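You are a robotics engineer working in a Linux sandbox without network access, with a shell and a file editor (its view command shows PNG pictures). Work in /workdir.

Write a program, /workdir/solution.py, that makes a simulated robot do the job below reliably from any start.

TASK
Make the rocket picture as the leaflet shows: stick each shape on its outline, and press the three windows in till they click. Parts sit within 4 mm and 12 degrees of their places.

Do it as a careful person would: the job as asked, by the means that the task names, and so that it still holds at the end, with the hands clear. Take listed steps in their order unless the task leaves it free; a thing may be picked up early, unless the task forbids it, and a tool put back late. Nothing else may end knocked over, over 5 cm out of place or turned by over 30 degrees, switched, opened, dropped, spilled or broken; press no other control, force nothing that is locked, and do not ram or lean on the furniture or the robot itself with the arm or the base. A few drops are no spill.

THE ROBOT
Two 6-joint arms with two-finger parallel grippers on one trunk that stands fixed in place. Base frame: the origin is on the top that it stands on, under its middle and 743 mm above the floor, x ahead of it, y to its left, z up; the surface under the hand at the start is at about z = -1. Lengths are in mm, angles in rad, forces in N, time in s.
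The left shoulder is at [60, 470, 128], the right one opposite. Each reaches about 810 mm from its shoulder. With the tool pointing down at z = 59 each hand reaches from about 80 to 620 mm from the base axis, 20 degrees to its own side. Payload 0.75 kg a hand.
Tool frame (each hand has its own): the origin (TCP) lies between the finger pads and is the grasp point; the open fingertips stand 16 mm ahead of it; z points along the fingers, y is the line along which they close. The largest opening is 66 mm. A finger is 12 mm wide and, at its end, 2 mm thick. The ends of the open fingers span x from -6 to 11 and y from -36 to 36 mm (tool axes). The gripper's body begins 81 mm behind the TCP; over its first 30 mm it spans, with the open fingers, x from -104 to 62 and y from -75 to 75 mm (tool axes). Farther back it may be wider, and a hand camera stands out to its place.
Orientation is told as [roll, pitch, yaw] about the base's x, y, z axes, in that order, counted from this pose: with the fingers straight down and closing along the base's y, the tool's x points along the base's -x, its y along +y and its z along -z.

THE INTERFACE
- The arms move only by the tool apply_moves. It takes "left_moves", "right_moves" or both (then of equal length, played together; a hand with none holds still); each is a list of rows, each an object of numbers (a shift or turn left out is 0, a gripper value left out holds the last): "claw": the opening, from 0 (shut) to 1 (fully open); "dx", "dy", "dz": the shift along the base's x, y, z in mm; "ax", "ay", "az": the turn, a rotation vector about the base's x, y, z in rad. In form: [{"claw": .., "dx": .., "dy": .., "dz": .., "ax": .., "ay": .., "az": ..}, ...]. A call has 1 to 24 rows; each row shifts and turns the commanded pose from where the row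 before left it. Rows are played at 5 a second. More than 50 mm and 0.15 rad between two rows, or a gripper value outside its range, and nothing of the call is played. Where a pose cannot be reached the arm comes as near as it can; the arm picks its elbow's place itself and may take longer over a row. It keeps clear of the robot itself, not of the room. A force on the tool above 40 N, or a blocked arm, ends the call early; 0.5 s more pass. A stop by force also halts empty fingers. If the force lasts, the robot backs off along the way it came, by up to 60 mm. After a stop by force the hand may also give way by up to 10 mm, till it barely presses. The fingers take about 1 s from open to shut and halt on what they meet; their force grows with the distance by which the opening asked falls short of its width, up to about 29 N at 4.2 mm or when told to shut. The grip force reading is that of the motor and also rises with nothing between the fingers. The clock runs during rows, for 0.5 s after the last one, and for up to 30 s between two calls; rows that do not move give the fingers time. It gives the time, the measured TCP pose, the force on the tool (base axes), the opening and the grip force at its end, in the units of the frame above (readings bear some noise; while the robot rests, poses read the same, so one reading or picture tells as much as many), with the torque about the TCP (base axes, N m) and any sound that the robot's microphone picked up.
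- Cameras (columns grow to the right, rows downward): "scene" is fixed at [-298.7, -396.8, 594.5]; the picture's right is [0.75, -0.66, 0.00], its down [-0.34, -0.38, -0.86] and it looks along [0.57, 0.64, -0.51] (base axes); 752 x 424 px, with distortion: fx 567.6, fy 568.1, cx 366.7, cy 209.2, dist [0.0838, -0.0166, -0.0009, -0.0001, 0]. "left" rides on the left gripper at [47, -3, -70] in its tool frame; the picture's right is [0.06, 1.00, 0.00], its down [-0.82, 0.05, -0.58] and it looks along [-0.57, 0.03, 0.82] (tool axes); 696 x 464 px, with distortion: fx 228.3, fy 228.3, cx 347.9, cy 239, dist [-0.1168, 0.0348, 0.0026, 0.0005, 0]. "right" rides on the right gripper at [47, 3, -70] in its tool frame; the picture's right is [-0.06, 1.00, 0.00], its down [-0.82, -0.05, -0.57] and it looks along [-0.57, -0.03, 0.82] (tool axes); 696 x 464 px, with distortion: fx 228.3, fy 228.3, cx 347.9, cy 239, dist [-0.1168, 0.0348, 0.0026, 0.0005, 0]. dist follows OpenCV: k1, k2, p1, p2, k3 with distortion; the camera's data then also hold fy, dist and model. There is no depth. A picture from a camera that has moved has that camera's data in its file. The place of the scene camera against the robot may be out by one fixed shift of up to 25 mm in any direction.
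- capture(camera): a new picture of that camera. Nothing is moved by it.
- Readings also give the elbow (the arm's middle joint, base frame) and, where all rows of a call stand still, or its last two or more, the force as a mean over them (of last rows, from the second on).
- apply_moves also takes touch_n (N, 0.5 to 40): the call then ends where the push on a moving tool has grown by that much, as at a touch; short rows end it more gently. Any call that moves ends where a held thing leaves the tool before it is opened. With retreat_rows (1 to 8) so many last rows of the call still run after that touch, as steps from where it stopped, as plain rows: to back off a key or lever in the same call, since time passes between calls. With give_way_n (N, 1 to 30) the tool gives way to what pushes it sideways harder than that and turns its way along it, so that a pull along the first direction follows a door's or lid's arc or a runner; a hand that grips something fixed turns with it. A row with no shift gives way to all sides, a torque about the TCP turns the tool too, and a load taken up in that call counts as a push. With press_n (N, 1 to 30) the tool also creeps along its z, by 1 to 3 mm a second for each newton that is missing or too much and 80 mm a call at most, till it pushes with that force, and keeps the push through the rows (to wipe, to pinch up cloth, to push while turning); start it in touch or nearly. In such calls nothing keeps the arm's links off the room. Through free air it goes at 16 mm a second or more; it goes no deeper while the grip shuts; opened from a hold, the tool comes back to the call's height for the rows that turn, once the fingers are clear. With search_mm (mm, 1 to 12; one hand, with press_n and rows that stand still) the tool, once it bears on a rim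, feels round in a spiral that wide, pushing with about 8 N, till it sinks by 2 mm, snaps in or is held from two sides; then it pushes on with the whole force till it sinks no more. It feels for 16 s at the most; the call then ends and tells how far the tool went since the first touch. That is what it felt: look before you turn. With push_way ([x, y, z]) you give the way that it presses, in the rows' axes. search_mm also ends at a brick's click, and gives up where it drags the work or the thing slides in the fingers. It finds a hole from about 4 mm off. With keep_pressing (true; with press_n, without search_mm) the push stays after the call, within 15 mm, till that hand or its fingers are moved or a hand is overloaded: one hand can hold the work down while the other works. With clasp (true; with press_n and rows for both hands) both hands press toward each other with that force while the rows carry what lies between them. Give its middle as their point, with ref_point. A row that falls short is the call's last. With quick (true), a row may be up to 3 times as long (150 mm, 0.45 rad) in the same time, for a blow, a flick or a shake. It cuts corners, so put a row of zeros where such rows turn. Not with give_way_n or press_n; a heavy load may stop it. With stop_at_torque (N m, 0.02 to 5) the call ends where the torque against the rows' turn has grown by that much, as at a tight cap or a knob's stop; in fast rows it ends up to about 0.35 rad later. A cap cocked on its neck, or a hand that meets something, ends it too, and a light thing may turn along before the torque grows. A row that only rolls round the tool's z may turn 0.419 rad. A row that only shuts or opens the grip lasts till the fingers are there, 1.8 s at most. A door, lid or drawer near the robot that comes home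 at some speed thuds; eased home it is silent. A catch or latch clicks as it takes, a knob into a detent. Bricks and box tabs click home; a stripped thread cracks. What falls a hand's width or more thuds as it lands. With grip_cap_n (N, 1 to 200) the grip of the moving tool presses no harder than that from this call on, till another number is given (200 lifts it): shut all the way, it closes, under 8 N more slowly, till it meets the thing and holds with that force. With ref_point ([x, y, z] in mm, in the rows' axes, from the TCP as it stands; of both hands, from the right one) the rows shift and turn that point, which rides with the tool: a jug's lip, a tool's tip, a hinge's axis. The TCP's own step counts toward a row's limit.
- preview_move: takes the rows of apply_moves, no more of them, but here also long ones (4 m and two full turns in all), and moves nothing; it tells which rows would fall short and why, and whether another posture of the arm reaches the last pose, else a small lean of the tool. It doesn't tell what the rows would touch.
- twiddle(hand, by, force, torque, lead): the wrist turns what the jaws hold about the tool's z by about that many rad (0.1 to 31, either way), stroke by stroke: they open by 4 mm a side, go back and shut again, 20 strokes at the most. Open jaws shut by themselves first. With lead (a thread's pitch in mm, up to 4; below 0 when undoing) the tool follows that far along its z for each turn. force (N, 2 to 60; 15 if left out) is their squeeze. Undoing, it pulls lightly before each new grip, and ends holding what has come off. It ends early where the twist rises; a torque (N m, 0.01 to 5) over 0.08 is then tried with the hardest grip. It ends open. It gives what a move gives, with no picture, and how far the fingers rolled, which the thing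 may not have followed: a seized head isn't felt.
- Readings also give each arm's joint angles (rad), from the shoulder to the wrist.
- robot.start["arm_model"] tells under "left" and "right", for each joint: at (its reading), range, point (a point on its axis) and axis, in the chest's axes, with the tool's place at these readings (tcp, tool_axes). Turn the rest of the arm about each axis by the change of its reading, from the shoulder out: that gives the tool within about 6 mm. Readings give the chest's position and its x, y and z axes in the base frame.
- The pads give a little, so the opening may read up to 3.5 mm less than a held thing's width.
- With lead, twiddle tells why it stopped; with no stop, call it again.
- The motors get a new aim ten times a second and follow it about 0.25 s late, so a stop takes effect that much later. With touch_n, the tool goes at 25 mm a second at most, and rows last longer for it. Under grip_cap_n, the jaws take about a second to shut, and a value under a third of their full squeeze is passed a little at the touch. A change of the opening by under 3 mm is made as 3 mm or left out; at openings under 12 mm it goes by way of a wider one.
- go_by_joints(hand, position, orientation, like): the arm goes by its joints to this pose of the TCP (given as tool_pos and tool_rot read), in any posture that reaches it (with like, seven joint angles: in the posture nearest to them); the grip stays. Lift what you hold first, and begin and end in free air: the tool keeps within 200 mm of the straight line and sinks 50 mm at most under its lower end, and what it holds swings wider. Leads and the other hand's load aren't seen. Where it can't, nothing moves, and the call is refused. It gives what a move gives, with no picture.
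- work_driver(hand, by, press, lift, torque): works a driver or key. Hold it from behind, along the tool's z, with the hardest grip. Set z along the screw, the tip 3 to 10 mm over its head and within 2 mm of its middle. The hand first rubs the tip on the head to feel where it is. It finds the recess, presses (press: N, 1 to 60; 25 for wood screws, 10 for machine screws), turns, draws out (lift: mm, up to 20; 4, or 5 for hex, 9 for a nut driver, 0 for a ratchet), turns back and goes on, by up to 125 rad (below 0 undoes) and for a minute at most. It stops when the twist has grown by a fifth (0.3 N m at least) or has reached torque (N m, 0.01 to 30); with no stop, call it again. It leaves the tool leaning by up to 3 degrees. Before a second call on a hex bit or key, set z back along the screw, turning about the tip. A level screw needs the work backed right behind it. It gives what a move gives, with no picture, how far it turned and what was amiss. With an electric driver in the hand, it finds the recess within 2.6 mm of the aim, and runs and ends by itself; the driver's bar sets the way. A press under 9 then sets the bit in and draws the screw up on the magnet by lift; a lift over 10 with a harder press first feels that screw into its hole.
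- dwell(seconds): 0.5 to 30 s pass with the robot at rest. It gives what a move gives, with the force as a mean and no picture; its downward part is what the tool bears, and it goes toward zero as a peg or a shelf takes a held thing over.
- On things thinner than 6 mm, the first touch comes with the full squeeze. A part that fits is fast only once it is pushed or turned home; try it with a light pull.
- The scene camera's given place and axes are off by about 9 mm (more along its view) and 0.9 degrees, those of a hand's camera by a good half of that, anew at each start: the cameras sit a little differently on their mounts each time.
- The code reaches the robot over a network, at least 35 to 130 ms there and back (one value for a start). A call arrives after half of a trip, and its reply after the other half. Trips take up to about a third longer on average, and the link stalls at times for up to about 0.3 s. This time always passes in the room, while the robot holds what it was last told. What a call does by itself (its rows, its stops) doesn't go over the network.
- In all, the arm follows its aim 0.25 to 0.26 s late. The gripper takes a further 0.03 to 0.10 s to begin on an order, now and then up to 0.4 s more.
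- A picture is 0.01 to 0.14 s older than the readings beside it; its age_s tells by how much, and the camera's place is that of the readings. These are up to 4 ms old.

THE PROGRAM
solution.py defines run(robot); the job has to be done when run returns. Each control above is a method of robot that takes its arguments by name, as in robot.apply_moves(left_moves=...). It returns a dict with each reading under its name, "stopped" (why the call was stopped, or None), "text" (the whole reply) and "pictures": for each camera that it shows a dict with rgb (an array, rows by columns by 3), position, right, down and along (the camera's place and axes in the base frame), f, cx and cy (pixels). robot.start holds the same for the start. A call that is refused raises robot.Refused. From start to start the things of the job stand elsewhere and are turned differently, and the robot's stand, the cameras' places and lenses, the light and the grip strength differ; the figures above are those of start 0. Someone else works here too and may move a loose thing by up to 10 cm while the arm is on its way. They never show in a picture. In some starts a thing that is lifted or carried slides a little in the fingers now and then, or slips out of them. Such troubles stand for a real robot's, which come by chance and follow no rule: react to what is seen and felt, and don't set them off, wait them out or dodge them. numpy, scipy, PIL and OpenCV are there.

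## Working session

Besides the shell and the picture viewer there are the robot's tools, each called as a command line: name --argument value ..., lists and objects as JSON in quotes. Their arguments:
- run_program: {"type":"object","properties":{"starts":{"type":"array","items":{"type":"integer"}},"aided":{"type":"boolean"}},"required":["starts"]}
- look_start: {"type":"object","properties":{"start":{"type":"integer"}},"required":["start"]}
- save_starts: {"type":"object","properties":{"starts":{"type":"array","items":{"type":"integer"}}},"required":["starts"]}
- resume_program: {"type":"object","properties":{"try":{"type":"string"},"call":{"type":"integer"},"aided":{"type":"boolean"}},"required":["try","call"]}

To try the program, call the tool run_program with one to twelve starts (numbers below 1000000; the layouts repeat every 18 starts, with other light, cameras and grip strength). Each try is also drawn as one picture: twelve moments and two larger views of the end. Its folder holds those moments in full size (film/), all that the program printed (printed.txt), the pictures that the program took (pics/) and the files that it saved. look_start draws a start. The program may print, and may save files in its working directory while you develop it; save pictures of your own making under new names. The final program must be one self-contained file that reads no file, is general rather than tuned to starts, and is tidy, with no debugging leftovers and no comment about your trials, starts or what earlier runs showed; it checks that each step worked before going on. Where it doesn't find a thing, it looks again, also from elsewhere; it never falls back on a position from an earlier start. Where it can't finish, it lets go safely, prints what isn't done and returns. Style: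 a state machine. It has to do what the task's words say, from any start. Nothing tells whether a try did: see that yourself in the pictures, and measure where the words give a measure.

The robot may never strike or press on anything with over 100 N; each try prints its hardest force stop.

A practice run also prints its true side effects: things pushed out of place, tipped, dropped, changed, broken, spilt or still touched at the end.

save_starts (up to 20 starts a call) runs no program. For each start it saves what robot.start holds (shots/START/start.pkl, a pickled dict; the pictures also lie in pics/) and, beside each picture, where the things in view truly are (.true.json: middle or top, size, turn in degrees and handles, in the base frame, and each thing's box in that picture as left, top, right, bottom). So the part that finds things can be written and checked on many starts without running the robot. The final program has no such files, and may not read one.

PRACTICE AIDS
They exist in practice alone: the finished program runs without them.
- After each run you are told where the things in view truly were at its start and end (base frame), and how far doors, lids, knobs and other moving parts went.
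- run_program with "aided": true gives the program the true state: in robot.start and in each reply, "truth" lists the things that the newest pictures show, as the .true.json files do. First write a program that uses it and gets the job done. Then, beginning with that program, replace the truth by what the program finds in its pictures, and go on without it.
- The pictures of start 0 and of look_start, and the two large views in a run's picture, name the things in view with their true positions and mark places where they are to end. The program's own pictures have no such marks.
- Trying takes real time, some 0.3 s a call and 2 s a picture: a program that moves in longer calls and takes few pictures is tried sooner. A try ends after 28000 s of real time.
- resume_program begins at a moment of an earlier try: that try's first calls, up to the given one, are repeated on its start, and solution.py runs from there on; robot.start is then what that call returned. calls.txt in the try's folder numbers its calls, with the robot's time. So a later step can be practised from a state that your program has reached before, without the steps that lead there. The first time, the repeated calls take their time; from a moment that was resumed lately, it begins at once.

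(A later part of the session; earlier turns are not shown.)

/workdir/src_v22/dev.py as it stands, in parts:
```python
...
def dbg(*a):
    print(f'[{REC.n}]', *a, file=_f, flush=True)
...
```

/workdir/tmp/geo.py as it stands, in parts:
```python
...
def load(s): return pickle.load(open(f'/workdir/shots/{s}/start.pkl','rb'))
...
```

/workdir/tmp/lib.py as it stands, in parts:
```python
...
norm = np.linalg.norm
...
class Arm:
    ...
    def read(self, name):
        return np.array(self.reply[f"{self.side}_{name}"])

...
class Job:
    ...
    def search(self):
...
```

run_program --starts '[48,49,50,51,52,53]' --aided true

```text
start 48: the program ran to its end; ended at 1048 s after 478 calls; force stops 0; side effects: none; picture: runs/038_start48/film.png
truly, at the start (base frame, mm): picture board middle [357.0, 52.0, 0.0], turned -89.0 degrees; rocket body middle [302.0, 278.0, 3.0], turned -29.0 degrees; nose cone middle [366.0, -201.0, 3.0], turned 53.0 degrees; flame shape middle [118.0, -74.0, 1.0], turned 132.0 degrees; flame shape middle [409.0, 308.0, 3.0], turned -123.0 degrees; flame shape middle [158.0, -256.0, 1.0], turned -109.0 degrees; flame shape middle [144.0, 91.0, 1.0], turned 157.0 degrees; star shape middle [254.0, -103.0, 3.0], turned 75.0 degrees; star shape middle [76.0, 77.0, 1.0], turned 131.0 degrees; star shape middle [230.0, -291.0, 2.0], turned -25.0 degrees; star shape middle [159.0, 321.0, 1.0], turned 173.0 degrees; window disc middle [121.0, -136.0, 3.0], turned 92.0 degrees; window disc middle [292.0, -208.0, 4.0], turned 42.0 degrees; window disc middle [450.0, -94.0, 4.0], turned 47.0 degrees; letter tile middle [333.0, -370.0, 23.0], turned -91.0 degrees; letter tile middle [417.0, -403.0, 23.0], turned -91.0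 degrees
truly, at the end (base frame, mm): picture board middle [354.0, 52.0, 0.0], turned -87.0 degrees; rocket body middle [361.0, 52.0, 7.0], turned 93.0 degrees; nose cone middle [449.0, 56.0, 7.0], turned -88.0 degrees; flame shape middle [274.0, 9.0, 7.0], turned -60.0 degrees; flame shape middle [268.0, 63.0, 7.0], turned -97.0 degrees; flame shape middle [270.0, 34.0, 7.0], turned -78.0 degrees; flame shape middle [269.0, 90.0, 7.0], turned -114.0 degrees; star shape middle [450.0, 126.0, 7.0], turned -87.0 degrees; star shape middle [425.0, -13.0, 7.0], turned -87.0 degrees; star shape middle [363.0, 125.0, 7.0], turned 56.0 degrees; star shape middle [334.0, -19.0, 7.0], turned -87.0 degrees; window disc middle [361.0, 52.0, 14.0], turned 69.0 degrees; window disc middle [323.0, 50.0, 14.0], turned -75.0 degrees; window disc middle [399.0, 54.0, 14.0], turned 163.0 degrees; letter tile middle [332.0, -432.0, 23.0], turned -91.0 degrees; letter tile middle [333.0, -370.0, 23.0], turned -91.0 degrees
JUDGE 13/13 r1.1/0 n2.0/1 f1.5/0 f2.0/1 f0.1/0 f2.2/0 s0.9/0 s0.7/0 s2.6/1 s1.5/0 w1.1/14 w1.1/14 w1.0/14

start 49: the program ran to its end; ended at 978 s after 434 calls; force stops 0; side effects: none; picture: runs/038_start49/film.png
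truly, at the start (base frame, mm): picture board middle [349.0, 56.0, 1.0], turned -89.0 degrees; rocket body middle [348.0, 249.0, 4.0], turned 26.0 degrees; nose cone middle [172.0, -147.0, 2.0], turned -81.0 degrees; flame shape middle [140.0, 186.0, 2.0], turned 44.0 degrees; flame shape middle [461.0, 268.0, 4.0], turned 145.0 degrees; flame shape middle [305.0, -307.0, 2.0], turned -11.0 degrees; flame shape middle [97.0, -31.0, 2.0], turned 82.0 degrees; star shape middle [411.0, -149.0, 4.0], turned 105.0 degrees; star shape middle [327.0, 371.0, 2.0], turned 146.0 degrees; star shape middle [263.0, -147.0, 4.0], turned 132.0 degrees; star shape middle [436.0, 348.0, 4.0], turned -91.0 degrees; window disc middle [175.0, 77.0, 4.0], turned 109.0 degrees; window disc middle [356.0, -154.0, 5.0], turned -155.0 degrees; window disc middle [431.0, -300.0, 4.0], turned -104.0 degrees; leaflet middle [611.0, 63.0, 130.0], turned -89.0 degrees; letter tile middle [337.0, -367.0, 24.0], turned -90.0 degrees
truly, at the end (base frame, mm): picture board middle [347.0, 57.0, 1.0], turned -89.0 degrees; rocket body middle [353.0, 58.0, 8.0], turned 91.0 degrees; nose cone middle [430.0, 66.0, 8.0], turned 31.0 degrees; flame shape middle [263.0, 69.0, 8.0], turned -98.0 degrees; flame shape middle [265.0, 96.0, 8.0], turned -116.0 degrees; flame shape middle [261.0, 42.0, 8.0], turned -81.0 degrees; flame shape middle [266.0, 14.0, 8.0], turned -62.0 degrees; star shape middle [446.0, 127.0, 8.0], turned -89.0 degrees; star shape middle [415.0, -9.0, 8.0], turned -17.0 degrees; star shape middle [356.0, 128.0, 8.0], turned 127.0 degrees; star shape middle [327.0, -13.0, 8.0], turned -89.0 degrees; window disc middle [315.0, 57.0, 15.0], turned 111.0 degrees; window disc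 middle [353.0, 58.0, 15.0], turned -154.0 degrees; window disc middle [391.0, 59.0, 15.0], turned 18.0 degrees; letter tile middle [337.0, -429.0, 24.0], turned -90.0 degrees; letter tile middle [337.0, -367.0, 24.0], turned -90.0 degrees
JUDGE 13/13 r2.2/0 n1.7/0 f0.9/0 f0.9/0 f1.6/1 f1.3/0 s0.5/0 s0.9/0 s1.9/0 s1.0/0 w2.1/14 w2.2/14 w2.3/14

start 50: the program ran to its end; ended at 1294 s after 643 calls; force stops 0; side effects: none; picture: runs/038_start50/film.png
truly, at the start (base frame, mm): picture board middle [326.0, 66.0, -2.0], turned -94.0 degrees; rocket body middle [338.0, 256.0, 1.0], turned -81.0 degrees; nose cone middle [215.0, -231.0, 1.0], turned 59.0 degrees; flame shape middle [47.0, 241.0, 0.0], turned -25.0 degrees; flame shape middle [435.0, 211.0, 1.0], turned 13.0 degrees; flame shape middle [119.0, -64.0, 0.0], turned -62.0 degrees; star shape middle [305.0, -149.0, 1.0], turned -16.0 degrees; star shape middle [227.0, 270.0, 1.0], turned -43.0 degrees; star shape middle [188.0, -159.0, 1.0], turned -15.0 degrees; star shape middle [109.0, 58.0, 0.0], turned 106.0 degrees; window disc middle [280.0, -274.0, 1.0], turned -97.0 degrees; window disc middle [221.0, -56.0, 3.0], turned -61.0 degrees; window disc middle [296.0, -97.0, 3.0], turned -23.0 degrees; letter tile middle [281.0, -331.0, 22.0], turned -93.0 degrees; leaflet middle [576.0, 25.0, 127.0], turned -92.0 degrees; letter tile middle [197.0, -327.0, 22.0], turned -93.0 degrees
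truly, at the end (base frame, mm): picture board middle [325.0, 65.0, -2.0], turned -95.0 degrees; rocket body middle [333.0, 65.0, 5.0], turned -95.0 degrees; nose cone middle [408.0, 53.0, 5.0], turned 146.0 degrees; flame shape middle [242.0, 85.0, 5.0], turned -103.0 degrees; flame shape middle [240.0, 33.0, 5.0], turned -67.0 degrees; flame shape middle [246.0, 112.0, 5.0], turned -122.0 degrees; flame shape middle [239.0, 58.0, 5.0], turned -86.0 degrees; star shape middle [429.0, 123.0, 5.0], turned 122.0 degrees; star shape middle [384.0, -10.0, 5.0], turned 121.0 degrees; star shape middle [341.0, 137.0, 5.0], turned 49.0 degrees; star shape middle [293.0, -4.0, 5.0], turned 121.0 degrees; window disc middle [371.0, 61.0, 13.0], turned 101.0 degrees; window disc middle [295.0, 68.0, 13.0], turned -67.0 degrees; window disc middle [333.0, 65.0, 13.0], turned -29.0 degrees; letter tile middle [362.0, -428.0, 22.0], turned -93.0 degrees; letter tile middle [275.0, -455.0, 22.0], turned -93.0 degrees
JUDGE 13/13 r0.7/0 n2.9/1 f0.9/1 f1.1/1 f0.7/0 f1.0/0 s2.0/1 s0.9/0 s2.2/0 s0.6/0 w0.2/15 w0.4/15 w0.7/15

start 51: the program ran to its end; ended at 889 s after 420 calls; force stops 0; side effects: none; picture: runs/038_start51/film.png
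truly, at the start (base frame, mm): picture board middle [319.0, 42.0, -5.0], turned -76.0 degrees; rocket body middle [333.0, 231.0, -2.0], turned -51.0 degrees; nose cone middle [398.0, -119.0, -2.0], turned -163.0 degrees; flame shape middle [162.0, 277.0, -2.0], turned 57.0 degrees; flame shape middle [225.0, 455.0, -4.0], turned -23.0 degrees; flame shape middle [115.0, -82.0, -4.0], turned 126.0 degrees; flame shape middle [98.0, 35.0, -4.0], turned 94.0 degrees; star shape middle [315.0, -105.0, -2.0], turned 8.0 degrees; star shape middle [233.0, 322.0, -2.0], turned -133.0 degrees; star shape middle [166.0, -133.0, -4.0], turned -51.0 degrees; star shape middle [87.0, 238.0, -4.0], turned -20.0 degrees; window disc middle [265.0, -228.0, -1.0], turned -156.0 degrees; window disc middle [253.0, -145.0, -1.0], turned -77.0 degrees; window disc middle [319.0, -218.0, -1.0], turned -1.0 degrees; letter tile middle [380.0, -319.0, 18.0], turned -80.0 degrees; letter tile middle [296.0, -334.0, 18.0], turned -80.0 degrees
truly, at the end (base frame, mm): picture board middle [312.0, 41.0, -5.0], turned -76.0 degrees; rocket body middle [318.0, 42.0, 2.0], turned -76.0 degrees; nose cone middle [403.0, 63.0, 2.0], turned -76.0 degrees; flame shape middle [227.0, 34.0, 2.0], turned -85.0 degrees; flame shape middle [243.0, -17.0, 2.0], turned -49.0 degrees; flame shape middle [233.0, 7.0, 2.0], turned -68.0 degrees; flame shape middle [224.0, 62.0, 2.0], turned -103.0 degrees; star shape middle [388.0, 130.0, 2.0], turned 67.0 degrees; star shape middle [389.0, -9.0, 2.0], turned 68.0 degrees; star shape middle [309.0, 112.0, 2.0], turned -149.0 degrees; star shape middle [303.0, -34.0, 2.0], turned 139.0 degrees; window disc middle [318.0, 42.0, 9.0], turned 65.0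 degrees; window disc middle [281.0, 33.0, 9.0], turned -62.0 degrees; window disc middle [355.0, 51.0, 9.0], turned 45.0 degrees; letter tile middle [318.0, -456.0, 18.0], turned -80.0 degrees; letter tile middle [307.0, -395.0, 18.0], turned -80.0 degrees
JUDGE 13/13 r2.0/0 n0.8/0 f0.6/0 f1.4/0 f0.4/1 f2.3/0 s1.7/1 s1.9/0 s2.2/1 s1.5/1 w2.0/14 w2.0/14 w2.0/14

start 52: the program ran to its end; ended at 1259 s after 562 calls; force stops 0; side effects: none; picture: runs/038_start52/film.png
truly, at the start (base frame, mm): picture board middle [288.0, 66.0, -5.0], turned -77.0 degrees; rocket body middle [-15.0, 268.0, -4.0], turned -12.0 degrees; nose cone middle [373.0, -106.0, -2.0], turned -154.0 degrees; flame shape middle [186.0, 277.0, -2.0], turned -145.0 degrees; flame shape middle [294.0, 280.0, -2.0], turned 51.0 degrees; flame shape middle [92.0, -97.0, -4.0], turned -116.0 degrees; star shape middle [342.0, -192.0, -2.0], turned -130.0 degrees; star shape middle [190.0, 184.0, -2.0], turned -39.0 degrees; star shape middle [236.0, -137.0, -2.0], turned -178.0 degrees; star shape middle [124.0, 283.0, -2.0], turned -161.0 degrees; window disc middle [392.0, -277.0, -2.0], turned -58.0 degrees; window disc middle [477.0, -169.0, -1.0], turned 70.0 degrees; window disc middle [73.0, 10.0, -2.0], turned -6.0 degrees; leaflet middle [561.0, 132.0, 124.0], turned -77.0 degrees; letter tile middle [285.0, -348.0, 18.0], turned -77.0 degrees; letter tile middle [368.0, -329.0, 18.0], turned -77.0 degrees
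truly, at the end (base frame, mm): picture board middle [278.0, 65.0, -5.0], turned -76.0 degrees; rocket body middle [286.0, 66.0, 2.0], turned 104.0 degrees; nose cone middle [371.0, 87.0, 2.0], turned -77.0 degrees; flame shape middle [198.0, 31.0, 2.0], turned -67.0 degrees; flame shape middle [192.0, 56.0, 2.0], turned -85.0 degrees; flame shape middle [205.0, 5.0, 2.0], turned -49.0 degrees; flame shape middle [189.0, 85.0, 2.0], turned -103.0 degrees; star shape middle [358.0, 157.0, 2.0], turned -5.0 degrees; star shape middle [357.0, 17.0, 2.0], turned -5.0 degrees; star shape middle [272.0, 136.0, 2.0], turned 67.0 degrees; star shape middle [272.0, -11.0, 2.0], turned -148.0 degrees; window disc middle [249.0, 57.0, 10.0], turned -162.0 degrees; window disc middle [286.0, 66.0, 10.0], turned 84.0 degrees; window disc middle [323.0, 75.0, 10.0], turned -113.0 degrees; letter tile middle [299.0, -408.0, 18.0], turned -77.0 degrees; letter tile middle [313.0, -468.0, 18.0], turned -77.0 degrees
JUDGE 13/13 r1.0/0 n2.5/1 f1.2/0 f1.8/0 f3.2/0 f0.9/0 s1.3/1 s1.7/1 s1.1/1 s1.0/0 w0.8/15 w1.0/15 w1.2/15

start 53: the program ran to its end; ended at 1045 s after 483 calls; force stops 0; side effects: none; picture: runs/038_start53/film.png
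truly, at the start (base frame, mm): picture board middle [336.0, 72.0, -5.0], turned -86.0 degrees; rocket body middle [307.0, 287.0, -2.0], turned 16.0 degrees; nose cone middle [454.0, -116.0, -2.0], turned 123.0 degrees; flame shape middle [179.0, 279.0, -2.0], turned -173.0 degrees; flame shape middle [396.0, 411.0, -2.0], turned 2.0 degrees; flame shape middle [289.0, -152.0, -2.0], turned 39.0 degrees; flame shape middle [128.0, -184.0, -3.0], turned 165.0 degrees; star shape middle [372.0, -89.0, -2.0], turned 163.0 degrees; star shape middle [312.0, 430.0, -3.0], turned -51.0 degrees; star shape middle [326.0, -237.0, -2.0], turned 31.0 degrees; star shape middle [205.0, 430.0, -3.0], turned 0.0 degrees; window disc middle [93.0, 57.0, -2.0], turned 123.0 degrees; window disc middle [134.0, 129.0, -2.0], turned -134.0 degrees; window disc middle [415.0, -198.0, 0.0], turned -21.0 degrees; leaflet middle [606.0, 94.0, 124.0], turned -86.0 degrees; letter tile middle [358.0, -330.0, 19.0], turned -86.0 degrees
truly, at the end (base frame, mm): picture board middle [333.0, 73.0, -5.0], turned -86.0 degrees; rocket body middle [338.0, 75.0, 2.0], turned 95.0 degrees; nose cone middle [415.0, 86.0, 2.0], turned 34.0 degrees; flame shape middle [247.0, 81.0, 2.0], turned -95.0 degrees; flame shape middle [247.0, 107.0, 2.0], turned -113.0 degrees; flame shape middle [250.0, 53.0, 2.0], turned -77.0 degrees; flame shape middle [253.0, 27.0, 2.0], turned -59.0 degrees; star shape middle [427.0, 147.0, 2.0], turned -86.0 degrees; star shape middle [401.0, 10.0, 2.0], turned 58.0 degrees; star shape middle [339.0, 143.0, 2.0], turned 130.0 degrees; star shape middle [313.0, 2.0, 2.0], turned 58.0 degrees; window disc middle [338.0, 75.0, 10.0], turned 26.0 degrees; window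 disc middle [300.0, 72.0, 10.0], turned -99.0 degrees; window disc middle [376.0, 78.0, 10.0], turned 106.0 degrees; letter tile middle [367.0, -454.0, 19.0], turned -86.0 degrees; letter tile middle [283.0, -460.0, 19.0], turned -86.0 degrees
JUDGE 12/13 r3.3/1 n1.2/0 f0.7/0 f1.3/0 f0.8/0 f0.8/0 s1.1/0 s1.3/0 s0.6/0 w3.3/15 w3.3/15 w3.4/15
```

```bash
cd /workdir && cat dg.sh; for s in 48 49 50 51 52 53; do echo "== $s"; grep -c INSPECT runs/038_start$s/dbg.txt; grep -E '!! stopped' runs/038_start$s/dbg.txt | cut -c1-120; tail -1 runs/038_start$s/dbg.txt; done; grep -E 'placed.*(body|nose)' runs/038_start53/dbg.txt; grep -E 'placed.*(flame)' runs/038_start52/dbg.txt; python - <<'E'
import pickle
T=pickle.load(open('/workdir/runs/038_start53/end.pkl','rb'))
print(T[0]);print(T[1])
E
```

```text
#!/bin/bash
# dg.sh dir pattern
grep -E "$2" $1/dbg.txt | cut -c1-220 | sed 's/  */ /g'
== 48
16
[477] real 849 cpu 63
== 49
15
[433] real 787 cpu 61
== 50
15
[642] real 1045 cpu 94
== 51
15
[419] real 780 cpu 63
== 52
18
[561] real 1031 cpu 83
== 53
17
[482] real 847 cpu 66
[156]   placed [-0.17 -0.19 -0.  ] 0.0 154 1.0 0.0 body
[311]   placed [ 0.04  3.28 -0.05] 0.0 75 1.0 0.0 nose
[339]   placed [-0.39  1.6  -0.02] 0.1 67 0.89 0.0 nose
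[468]   placed [-1.32 -1.7  -0.03] 1.1 151 0.98 0.0 body
[471]   placed [-1.35  1.01 -0.01] 0.1 75 1.0 0.0 nose
[58]   placed [0.98 0.65 0.01] 1.0 43 0.81 0.0 flame
[78]   placed [ 0.12 -0.93 -0.01] 0.0 53 1.0 0.0 flame
[99]   placed [ 0.03 -1.46 -0.02] 0.2 53 1.0 0.0 flame
[120]   placed [ 0.73 -0.38 -0.  ] 0.2 53 0.91 0.0 flame
[436]   placed [ 1.96 -0.75  0.  ] 0.4 53 1.0 0.0 flame
[442]   placed [1.38 2.69 0.01] 0.4 53 1.0 0.0 flame
[444]   placed [1.8  1.78 0.  ] 0.2 53 1.0 0.0 flame
[446]   placed [-1.61  2.62  0.01] 0.6 53 1.0 0.0 flame
[448]   placed [3.   2.34 0.01] 0.5 53 1.0 0.0 flame
[471]   placed [0.34 0.11 0.01] 0.1 53 0.91 0.0 flame
[481]   placed [1.47 2.59 0.01] 0.3 53 1.0 0.0 flame
[483]   placed [1.9  1.71 0.  ] 0.4 53 1.0 0.0 flame
[485]   placed [-1.54  2.65  0.01] 0.6 53 1.0 0.0 flame
[487]   placed [0.96 0.92 0.01] 0.3 53 1.0 0.0 flame
{'name': 'picture board', 'centre': [333.0, 73.0, -5.0], 'size': [200.0, 270.0, 4.0], 'yaw': -86.0, 'tilt': 0, 'foot_top_z': [-7.0, -3.0]}
{'name': 'rocket body', 'centre': [338.0, 75.0, 2.0], 'size': [54.0, 120.0, 10.0], 'yaw': 95.0, 'tilt': 0, 'foot_top_z': [-3.0, 7.0]}
```

```bash
cd /workdir && cat > tmp/q60.py <<'E'
import pickle,sys,re,numpy as np
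d=sys.argv[1]; pre=sys.argv[2]
log=pickle.load(open(d+'/log.pkl','rb'))
st={}
for l in open(d+'/dbg.txt'):
    m=re.match(r'\[(\d+)\] ([A-Z_]+) (.*)',l)
    if m: st[int(m.group(1))]=m.group(2)+' '+m.group(3)
last=None
for e in log:
    if e['call']!='capture': continue
    T=e['r'].get('truth',[]);b=[t for t in T if 'board' in t['name']]
    if not b: continue
    b=b[0];a=np.radians(b['yaw']);R=np.array([[np.cos(a),np.sin(a)],[-np.sin(a),np.cos(a)]])
    P=[tuple((R@(np.array(t['centre'][:2])-b['centre'][:2])).round(0).astype(int).tolist()) for t in T if t['name'].startswith(pre) and 6<=t['centre'][2]-b['centre'][2]<=8]
    s=st[max(k for k in st if k<e['n'])]
    if P and (s.startswith(('CHECK','CARRY'))): print(e['n'],s,b['centre'][:2],b['yaw'],sorted(P))
E
timeout 100 python tmp/q60.py runs/038_start52 fl; timeout 100 python tmp/q60.py runs/038_start53 ro
```

```text
58 CHECK flame [288.0, 67.0] -77.0 [(-13, -86)]
69 CARRY flame [288.0, 67.0] -77.0 [(-13, -86)]
78 CHECK flame [288.0, 67.0] -77.0 [(-13, -86), (13, -85)]
88 CARRY flame [288.0, 67.0] -77.0 [(-13, -86), (13, -85)]
99 CHECK flame [288.0, 67.0] -77.0 [(-42, -83), (-13, -86), (13, -85)]
110 CARRY flame [288.0, 67.0] -77.0 [(-42, -83), (-13, -86), (13, -85)]
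120 CHECK flame [287.0, 67.0] -77.0 [(-42, -83), (-13, -85), (13, -85), (41, -82)]
132 CARRY body [287.0, 67.0] -77.0 [(-42, -83), (-13, -85), (13, -85), (41, -82)]
144 CHECK body [287.0, 67.0] -77.0 [(-42, -83), (-13, -85), (13, -85), (41, -82)]
157 CARRY window [287.0, 67.0] -77.0 [(-42, -83), (-13, -85), (13, -85), (41, -82)]
173 CHECK window [287.0, 66.0] -77.0 [(-42, -83), (-14, -86), (13, -85), (41, -82)]
192 CARRY window [287.0, 67.0] -77.0 [(-41, -83), (-13, -86), (14, -85), (42, -82)]
202 CHECK window [286.0, 64.0] -78.0 [(-41, -83), (-12, -86), (14, -86), (42, -82)]
223 CARRY window [286.0, 64.0] -78.0 [(-41, -83), (-12, -86), (14, -86), (42, -82)]
231 CHECK window [286.0, 64.0] -78.0 [(-41, -83), (-12, -86), (15, -85), (42, -82)]
254 CARRY nose [286.0, 64.0] -78.0 [(-41, -83), (-12, -86), (14, -86), (42, -82)]
270 CHECK nose [280.0, 64.0] -76.0 [(-42, -81), (-13, -85), (13, -85), (40, -82)]
287 CARRY nose [280.0, 65.0] -76.0 [(-41, -82), (-12, -86), (14, -85), (41, -82)]
297 CHECK nose [279.0, 64.0] -76.0 [(-42, -81), (-13, -84), (13, -85), (40, -82)]
310 CARRY nose [280.0, 64.0] -77.0 [(-41, -83), (-12, -86), (14, -85), (42, -82)]
321 CHECK nose [279.0, 64.0] -76.0 [(-42, -81), (-13, -85), (13, -86), (40, -82)]
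332 CARRY pink star [279.0, 64.0] -76.0 [(-42, -81), (-13, -85), (13, -86), (40, -82)]
342 CHECK pink star [279.0, 64.0] -77.0 [(-40, -82), (-12, -86), (14, -85), (42, -81)]
354 CARRY green star [279.0, 64.0] -77.0 [(-40, -82), (-12, -86), (14, -85), (42, -81)]
363 CHECK green star [279.0, 65.0] -77.0 [(-40, -82), (-12, -86), (14, -85), (42, -81)]
373 CARRY blue star [279.0, 65.0] -77.0 [(-40, -82), (-12, -86), (14, -85), (42, -81)]
383 CHECK blue star [279.0, 65.0] -77.0 [(-40, -82), (-12, -86), (15, -86), (43, -82)]
397 CARRY gold star [279.0, 65.0] -77.0 [(-40, -82), (15, -86)]
407 CHECK gold star [279.0, 65.0] -77.0 [(-40, -82), (15, -86)]
422 CARRY gold star [278.0, 65.0] -76.0 [(-41, -82), (14, -85)]
434 CHECK gold star [278.0, 65.0] -76.0 [(-42, -81), (13, -86), (40, -82)]
459 CARRY flame [278.0, 65.0] -76.0 [(-42, -81), (-13, -85), (14, -86)]
471 CHECK flame [278.0, 65.0] -76.0 [(-41, -82), (-12, -86), (14, -86), (41, -85)]
156 CHECK body [336.0, 74.0] -86.0 [(-1, 7)]
167 CARRY window [336.0, 74.0] -86.0 [(-1, 7)]
182 CHECK window [335.0, 74.0] -86.0 [(0, 8)]
200 CARRY window [335.0, 74.0] -86.0 [(0, 8)]
215 CHECK window [335.0, 73.0] -86.0 [(0, 8)]
237 CARRY window [335.0, 73.0] -86.0 [(0, 8)]
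251 CHECK window [333.0, 72.0] -86.0 [(0, 8)]
278 CARRY nose [334.0, 72.0] -86.0 [(-1, 7)]
300 CARRY nose [334.0, 72.0] -86.0 [(-1, 7)]
311 CHECK nose [332.0, 72.0] -86.0 [(0, 8)]
323 CARRY nose [332.0, 71.0] -86.0 [(0, 8)]
339 CHECK nose [332.0, 71.0] -86.0 [(-2, 6)]
350 CARRY pink star [332.0, 71.0] -86.0 [(-2, 6)]
361 CHECK pink star [332.0, 71.0] -86.0 [(-2, 6)]
374 CARRY green star [332.0, 71.0] -86.0 [(-2, 6)]
386 CHECK green star [333.0, 73.0] -86.0 [(-2, 5)]
400 CARRY green star [333.0, 73.0] -86.0 [(-2, 5)]
411 CHECK green star [333.0, 73.0] -86.0 [(-2, 5)]
422 CARRY blue star [333.0, 73.0] -86.0 [(-2, 5)]
435 CHECK blue star [333.0, 73.0] -86.0 [(-2, 5)]
448 CARRY gold star [333.0, 73.0] -86.0 [(-2, 5)]
458 CHECK gold star [333.0, 73.0] -86.0 [(-2, 5)]
```

```bash
cd /workdir && awk -F'[][]' '$2>=252 && $2<=322' runs/038_start52/dbg.txt | grep -vE 'seen|travel|crossing' | cut -c1-130 | sed 's/  */ /g'; echo; awk -F'[][]' '$2>=298 && $2<=340' runs/038_start53/dbg.txt | grep -vE 'seen|travel|crossing' | cut -c1-130 | sed 's/  */ /g'
```

```text
[252] CARRY nose
[254] held [-0.3 0.26 -0.02 -0.11 -0.02 1.14] 75 1.0 52.4
[254] board [-0.53 -1.05 -0.69 -0.04 -0.01 0.14] 105 1.0
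[254] STICK nose
[255] descend [-0.46 0.45 1.21]
[255] line [-3.36 -0.13]
[256] line [-3.09 0.24]
[257] line [-2.12 0.81]
[258] line [-1.62 1.05]
[259] line [-0.88 1.33]
[260] line [-0.65 1.01]
[261] line [ 1.46 -2.04]
[263] lower -0.6 2 [-0.75 -1.83 2.92] [-0.38 -0.82 -0.17]
[264] lower 0 4 [1.42 2.54 3.16] [0. 0. 0.]
[265] lower 0 10 [-0.52 -1.78 10.66] [-0.2 -0.12 -0.21]
[265] landed [-2.35 0.73 -1.02]
[266] lower 0 0 [-0.51 -0.43 -0.59] [-0.43 0.03 1.61]
[268] CHECK nose
[270] board [-2.8 -5.32 0.78 -0.2 -0.1 1.22] 191 1.0
[270] placed [ 3.32 4.24 -0.01] 1.5 75 1.0 0.0 nose
[270] CHOOSE nose
[271] plans [(6.5, True)]
[271] INSPECT nose
[280] PICK nose
[281] descend [-0.15 0.74 -1.43]
[282] descend [ 0.91 -0.92 0.23]
[283] grip 52.4 20.6 0.0
[283] LIFT nose
[285] CARRY nose
[287] held [ 0.59 0.32 0.06 -0.13 0.27 -1.14] 75 1.0 52.4
[287] board [-0.02 1.38 0.62 0.02 -0.16 0.13] 169 0.98
[287] STICK nose
[288] descend [-0.55 -0.13 -0.6 ]
[288] line [-2.92 -1.56]
[289] line [-0.41 0.09]
[290] lower 3.5 2 [-0.43 1.39 1.75] [-0.57 0.79 -4.47]
[291] lower 0 4 [-1.37 2.21 4.6 ] [-0.02 -0.17 -0.72]
[292] lower 0 10 [-1.19 0.91 12.42] [-0. 0.11 -0.1 ]
[292] landed [ 0.37 -0.07 -1.77]
[293] lower 0 0 [ 0.8 -0.82 2.02] [-0.04 -0.18 -0.12]
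[295] CHECK nose
[297] board [ 0.46 -0.93 0.04 0.07 -0.13 -0.21] 207 0.98
[297] placed [-0.27 3.15 -0.03] 0.4 75 1.0 0.0 nose
[297] CHOOSE nose
[298] plans [(9.3, True)]
[298] INSPECT nose
[302] PICK nose
[303] descend [-1.44 0.01 -0.62]
[304] descend [-0.18 -1.3 -1.48]
[305] descend [-0.08 -0.3 1.31]
[306] grip 52.4 20.9 0.2
[306] LIFT nose
[308] CARRY nose
[310] held [ 0.25 0.86 0.59 -0.33 -0.05 -0.02] 73 0.97 52.4
[310] board [ 0.54 0.21 0.26 -0. -0.15 -0.02] 189 0.92
[310] STICK nose
[311] descend [0.58 0.23 0.1 ]
[311] line [-1.79 -1.1 ]
[312] line [-0.58 -0.81]
[313] line [-0.21 0.07]
[314] lower 3.4 2 [-0.49 0.39 1.58] [-0.61 0.89 -4.78]
[315] lower 0 4 [-0.82 0.87 4.62] [-0.1 0.1 -0. ]
[316] lower 0 10 [-2.84 3.84 12.25] [ 0.15 0.03 -0.03]
[316] landed [ 0.23 0.3 -1.37]
[317] lower 0 0 [ 1.52 -1.12 2.25] [-0.08 -0.11 -0.09]
[319] CHECK nose
[321] board [-0.08 -0.59 -0. 0.03 -0.1 0.01] 213 0.95
[321] placed [ 0.31 2.34 -0.07] 0.2 75 1.0 0.0 nose
[321] TICK_OFF nose
[321] CHOOSE nose
[322] plans [(0.0, True)]
[322] INSPECT pink star

[298] CARRY nose
[300] held [ 0.2 0.49 -0.11 0.23 -0.76 -0.16] 67 0.89 52.4
[300] board [ 1.64 0.83 0.71 -0.51 -0.06 0.09] 162 0.93
[300] STICK nose
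[301] descend [-0.36 -0.82 -0.87]
[301] line [-2.75 -1.74]
[302] line [-1.87 -0.29]
[303] line [-0.62 -0.34]
[304] lower 3.9 2 [-0.94 1.89 3.18] [-0.92 0.71 -4.28]
[305] lower 0 4 [-0.21 1.03 3.91] [ 0.12 -0.41 -0.09]
[306] lower 0 10 [-0.81 2.54 10.98] [ 0.1 -0.1 -0.2]
[306] landed [ 0.53 -0.14 -0.69]
[307] lower 0 0 [ 0.66 -0.79 2.04] [-0.04 -0. 0.11]
[309] CHECK nose
[311] board [ 0.2 -1.66 -0. -0.42 -0.08 0.13] 213 0.94
[311] placed [ 0.04 3.28 -0.05] 0.0 75 1.0 0.0 nose
[311] CHOOSE nose
[312] plans [(8.5, True)]
[312] INSPECT nose
[316] PICK nose
[317] descend [-1. -1.22 -0.98]
[318] descend [-0.14 0.81 -0.5 ]
[319] grip 52.4 24.0 0.2
[319] LIFT nose
[321] CARRY nose
[323] held [ 0.25 0.59 0.03 -0.08 -0.17 0.08] 74 0.99 52.4
[323] board [ 0.93 0.22 -0.09 -0.37 -0.01 -0.11] 165 0.93
[323] STICK nose
[324] descend [-0.4 0.58 0.14]
[324] line [-2.84 -0.22]
[325] line [ 0.42 -0.72]
[326] line [-0.2 -0.98]
[327] line [-1.2 -0.69]
[328] line [-0.81 1.02]
[329] line [1.03 0.03]
[330] line [-0.89 1.24]
[332] lower 2.2 2 [-0.63 1.02 0.66] [-0.9 0.97 -3.71]
[333] lower 0 4 [-1.56 1.31 3.28] [ 0.1 -0.22 -0.48]
[334] lower 0 10 [-1.34 1.4 9.94] [-0.18 0.03 -0.38]
[334] landed [-0.32 0.38 -2.38]
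[335] lower 0 0 [-0.67 0.4 0.32] [-0.37 0.65 0.29]
[337] CHECK nose
[339] board [ 0.15 0.02 0.18 -0.4 -0.03 0. ] 201 0.94
[339] placed [-0.39 1.6 -0.02] 0.1 67 0.89 0.0 nose
[339] TICK_OFF nose
[339] CHOOSE nose
[340] plans [(4.5, True)]
[340] INSPECT pink star
```

```bash
cd /workdir && cat > tmp/q61.py <<'E'
import glob,re,sys,numpy as np,collections
def arr(s): return np.array([float(x) for x in re.search(r'\[([-\d.e+ ]+)\]',s[s.index(']')+1:]).group(1).split()])
R=collections.defaultdict(list)
for d in sorted(sum([glob.glob('/workdir/runs/%s*'%p) for p in sys.argv[1].split(',')],[])):
    try: L=open(d+'/dbg.txt').read().split('\n')
    except: continue
    cur=None;by=0
    for l in L:
        m=re.match(r'\[(\d+)\] (STICK|INSERT) (.*)',l)
        if m: cur=dict(d=d[-12:],n=m.group(1),k=m.group(3).split()[-1],line=[],low=[],land=np.zeros(3),des=None)
        if 'placed' in l and 'body' in l and cur: by=arr(l)[1]
        if cur is None: continue
        if ' line ' in l: cur['line'].append(arr(l))
        if ' descend ' in l: cur['des']=arr(l)
        if ' lower ' in l: cur['low'].append(float(l.split()[2]))
        if ' landed ' in l: cur['land']=arr(l)
        if ' board ' in l: cur['b']=arr(l)
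        if ' placed ' in l and cur['low']: cur['p']=arr(l);cur['by']=by;R[cur['k']].append(cur);cur=None
np.set_printoptions(precision=1,suppress=True)
for k,v in R.items():
    n=np.array([len(c['line']) for c in v]);P=np.array([c['p'][:2] for c in v])
    gap=np.array([c['low'][0]-c['land'][2] for c in v])
    print(k,len(v),'attempts',np.bincount(n),'err mean',np.median(P,0),'p50/90',np.percentile(np.linalg.norm(P,axis=1),[50,90,100]),'gap',np.percentile(gap,[0,5,50]),'landz',np.percentile([c['land'][2] for c in v],[0,50,100]),'first',np.percentile([np.linalg.norm(c['line'][0]) for c in v],[50,90]))
if len(sys.argv)>2:
  for c in R[sys.argv[2]]: print(c['d'],c['n'],len(c['line']),'last',c['line'][-1],'gap',round(c['low'][0]-c['land'][2],1),'land',c['land'],'aim',round(np.clip(c['by']+1,0,2.2),1),'by',round(c['by'],1),'p',c['p'][:2],'b',c['b'][:2])
E
timeout 100 python tmp/q61.py 028,029,030,037,038 nose
```

```text
flame 117 attempts [ 0 19 44 22 19 10  2  1] err mean [ 0.  -0.1] p50/90 [0.9 2.3 3.8] gap [0.6 4.  6.1] landz [-3.2 -1.4  1.8] first [1.3 2.2]
body 32 attempts [0 9 9 9 2 3] err mean [ 0.2 -0.6] p50/90 [1.3 3.1 4.5] gap [1.6 3.  4.9] landz [-1.6  0.1  3.9] first [1.4 2.2]
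window 88 attempts [ 0  1 12  9 13  9  9 35] err mean [ 0.1 -0.1] p50/90 [0.7 1.4 2.1] gap [0.2 1.9 6.8] landz [-3.1 -1.3  1.7] first [1.2 2.4]
nose 44 attempts [ 0  2 13 13  7  3  1  5] err mean [0.2 2.1] p50/90 [2.4 4.9 7.7] gap [0.4 0.7 4.9] landz [-3.1 -1.5  4.8] first [2.  3.3]
star 117 attempts [ 0 17 48 23 14  9  4  2] err mean [-0.1 -0.3] p50/90 [1.1 2.6 7.3] gap [0.4 3.1 6. ] landz [-3.4 -1.4  1.9] first [1.5 2.6]
/028_start20 297 4 last [-0.2  0.6] gap 0.8 land [-0.7 -1.6 -2.3] aim 0.5 by -0.5 p [7.6 1.5] b [-1.  -0.8]
/028_start20 368 3 last [-0.3  0.6] gap 4.5 land [-0.4  0.7 -1.7] aim 0.5 by -0.5 p [1.1 1.3] b [-2.  -2.8]
/028_start31 408 3 last [-0.7  0. ] gap 4.2 land [-0.3 -0.6 -2.4] aim 1.6 by 0.6 p [4.8 2.1] b [-0.7 -1.8]
/028_start31 437 3 last [-0.1  0.5] gap 7.5 land [-1.2  0.5 -2.7] aim 1.6 by 0.6 p [-0.2  3.9] b [-0.3 -3.5]
/028_start31 462 1 last [ 0.3 -0.2] gap 9.4 land [-0.1  0.3 -2.8] aim 1.6 by 0.6 p [0.9 2.1] b [-1.  -2.2]
/028_start33 319 4 last [0.4 0.6] gap 7.4 land [-0.  -1.5 -1.9] aim 1.1 by 0.1 p [0.5 3.8] b [ 3.3 -5.4]
/028_start33 346 7 last [ 0.6 -0.4] gap 0.6 land [ 0.8 -1.4  4.8] aim 1.1 by 0.1 p [ 0.5 -0.1] b [-0.3 -0.6]
/028_start35 339 4 last [-0.3 -0.5] gap 5.2 land [ 0.   0.5 -1.5] aim 0.0 by -1.3 p [3.7 0.6] b [-0.9 -1.4]
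/028_start35 363 3 last [-0.6 -0.2] gap 5.8 land [-0.  -0.6 -1.4] aim 0.0 by -1.3 p [ 0.1 -0.5] b [0.5 0.1]
/029_start37 268 3 last [-0.2  0.4] gap 5.3 land [-1.1 -2.6 -1.7] aim 0.0 by -2.2 p [-1.1  0.9] b [ 2.4 -3. ]
/029_start39 270 5 last [0.7 0.3] gap 7.2 land [ 0.1 -0.1 -1.5] aim 0.0 by -1.2 p [0.5 0. ] b [-0.1 -1.1]
/029_start40 263 2 last [0.1 0.5] gap 4.9 land [ 1.4 -0.4 -1.1] aim 0.0 by -1.1 p [-1.1  2.5] b [ 0.8 -1.3]
/029_start40 288 2 last [-0.1 -0.4] gap 5.1 land [ 0.4  0.5 -1.1] aim 0.0 by -1.1 p [-0.5 -0.2] b [ 0.4 -0.2]
/029_start41 331 2 last [-0.7  0.2] gap 4.4 land [ 0.1  0.2 -1.1] aim 0.4 by -0.6 p [-1.2 -0. ] b [ 0.4 -1.3]
/029_start42 338 6 last [-0.5 -0.3] gap 10.2 land [ 1.3 -0.3  0.3] aim 0.4 by -0.6 p [2.8 3.2] b [-1.9 -1.3]
/029_start42 364 3 last [-0.1 -0.2] gap 5.0 land [ 1.  -0.3 -0.9] aim 0.4 by -0.6 p [1.3 1.4] b [-1.  -1.4]
/029_start43 285 5 last [-0.2  0.7] gap 6.8 land [ 1.1  0.2 -1.8] aim 0.3 by -0.7 p [-1.9  3. ] b [ 2.2 -0.3]
/029_start43 311 4 last [ 0.5 -0.1] gap 5.4 land [ 0.1 -0.4 -1.6] aim 0.3 by -0.7 p [ 0.4 -0. ] b [-0.1 -1.2]
/030_start40 264 2 last [-0.3  0.2] gap 0.6 land [ 0.5 -0.3 -0.8] aim 0.0 by -2.1 p [-0.2  0.1] b [-0.   0.4]
/030_start43 344 2 last [-0.4 -0.3] gap 4.4 land [ 0.4  0.3 -2.3] aim 0.1 by -0.9 p [-0.3  1.1] b [0.6 0.1]
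/030_start44 327 2 last [ 0.3 -0.4] gap 6.5 land [ 2.1 -0.5 -1.1] aim 0.3 by -0.7 p [-0.5  4.3] b [ 1.1 -0.7]
/030_start44 348 2 last [ 0.4 -0.4] gap 4.7 land [ 0.7 -0.3 -1.6] aim 0.3 by -0.7 p [-0.1  1.8] b [ 0.4 -0.2]
/030_start45 316 2 last [-0.4 -0.5] gap 5.5 land [ 0.8  0.3 -1.2] aim 1.4 by 0.4 p [0.2 3.6] b [-0.3 -1.2]
/030_start45 336 1 last [0.2 0.2] gap 4.4 land [ 0.8 -0.3 -0.9] aim 1.4 by 0.4 p [0.4 3.7] b [-0.2 -0.4]
/030_start45 355 4 last [ 0.6 -0.5] gap 5.0 land [ 0.5 -0.4 -0.7] aim 1.4 by 0.4 p [-0.   2.2] b [0.7 1.1]
/030_start47 262 5 last [ 0.5 -0.6] gap 1.6 land [-0.1 -0.1  1.1] aim 0.5 by -0.5 p [-5.2  3.4] b [ 3.7 -3.7]
/030_start47 291 7 last [ 0.7 -1.2] gap 1.4 land [ 0.6 -0.1  0. ] aim 0.5 by -0.5 p [1.9 4.9] b [-2.2 -2. ]
/030_start47 339 3 last [-0.4  0.6] gap 4.4 land [-0.3  0.  -0.9] aim 0.5 by -0.5 p [1.3 3. ] b [-1.8 -1.7]
/030_start47 361 3 last [-0.4  0.3] gap 3.8 land [-0.1 -0.2 -0.9] aim 0.5 by -0.5 p [2.5 0.7] b [-2.1 -1.8]
37_start1003 495 2 last [ 0.2 -0.4] gap 4.4 land [ 0.1 -0.1 -1.8] aim 0.5 by -0.5 p [0.2 3.1] b [-0.2 -1.9]
37_start1003 518 3 last [-0.3  0.1] gap 4.8 land [ 0.   0.1 -2.5] aim 0.5 by -0.5 p [-0.   1.6] b [-0.7 -0.2]
37_start1014 360 3 last [0.3 0.3] gap 5.0 land [-0.5  0.1 -1.8] aim 1.4 by 0.4 p [0.5 2.3] b [-2.  -1.8]
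/037_start46 364 2 last [0.1 0.6] gap 4.8 land [ 0.4 -0.7 -1.1] aim 0.0 by -1.0 p [-0.1  0.3] b [-0.2  0.1]
/038_start48 320 4 last [-0.2  0.3] gap 8.8 land [-0.2  0.2 -3.1] aim 0.8 by -0.2 p [0.6 3.7] b [-0.9 -1.9]
/038_start48 344 2 last [-0.  -0.3] gap 6.5 land [ 0.5 -0.5 -2.2] aim 0.8 by -0.2 p [0.4 2.4] b [-0.5 -0.4]
/038_start49 287 3 last [-0.2 -0. ] gap 5.1 land [-0.2  0.  -2.5] aim 0.0 by -1.6 p [-0.7  1.7] b [ 0.1 -0.3]
/038_start50 272 7 last [ 0.6 -0.3] gap 6.3 land [ 0.4 -0.  -1.6] aim 1.0 by -0.0 p [-0.9  1.5] b [ 1.2 -0.2]
/038_start51 268 4 last [-0.1  0.5] gap 1.0 land [-0.6  0.  -0.9] aim 0.6 by -0.4 p [-0.9  3.6] b [ 0.3 -4.7]
/038_start51 297 2 last [-0.5 -0.1] gap 3.5 land [ 0.1  0.5 -1.6] aim 0.6 by -0.4 p [-0.5  0.2] b [-0.1  0.2]
/038_start52 254 7 last [ 1.5 -2. ] gap 0.4 land [-2.4  0.7 -1. ] aim 0.8 by -0.2 p [3.3 4.2] b [-2.8 -5.3]
/038_start52 287 2 last [-0.4  0.1] gap 5.3 land [ 0.4 -0.1 -1.8] aim 0.8 by -0.2 p [-0.3  3.1] b [ 0.5 -0.9]
/038_start52 310 3 last [-0.2  0.1] gap 4.8 land [ 0.2  0.3 -1.4] aim 0.8 by -0.2 p [0.3 2.3] b [-0.1 -0.6]
/038_start53 300 3 last [-0.6 -0.3] gap 4.6 land [ 0.5 -0.1 -0.7] aim 0.8 by -0.2 p [0.  3.3] b [ 0.2 -1.7]
/038_start53 323 7 last [-0.9  1.2] gap 4.6 land [-0.3  0.4 -2.4] aim 0.8 by -0.2 p [-0.4  1.6] b [0.1 0. ]
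```

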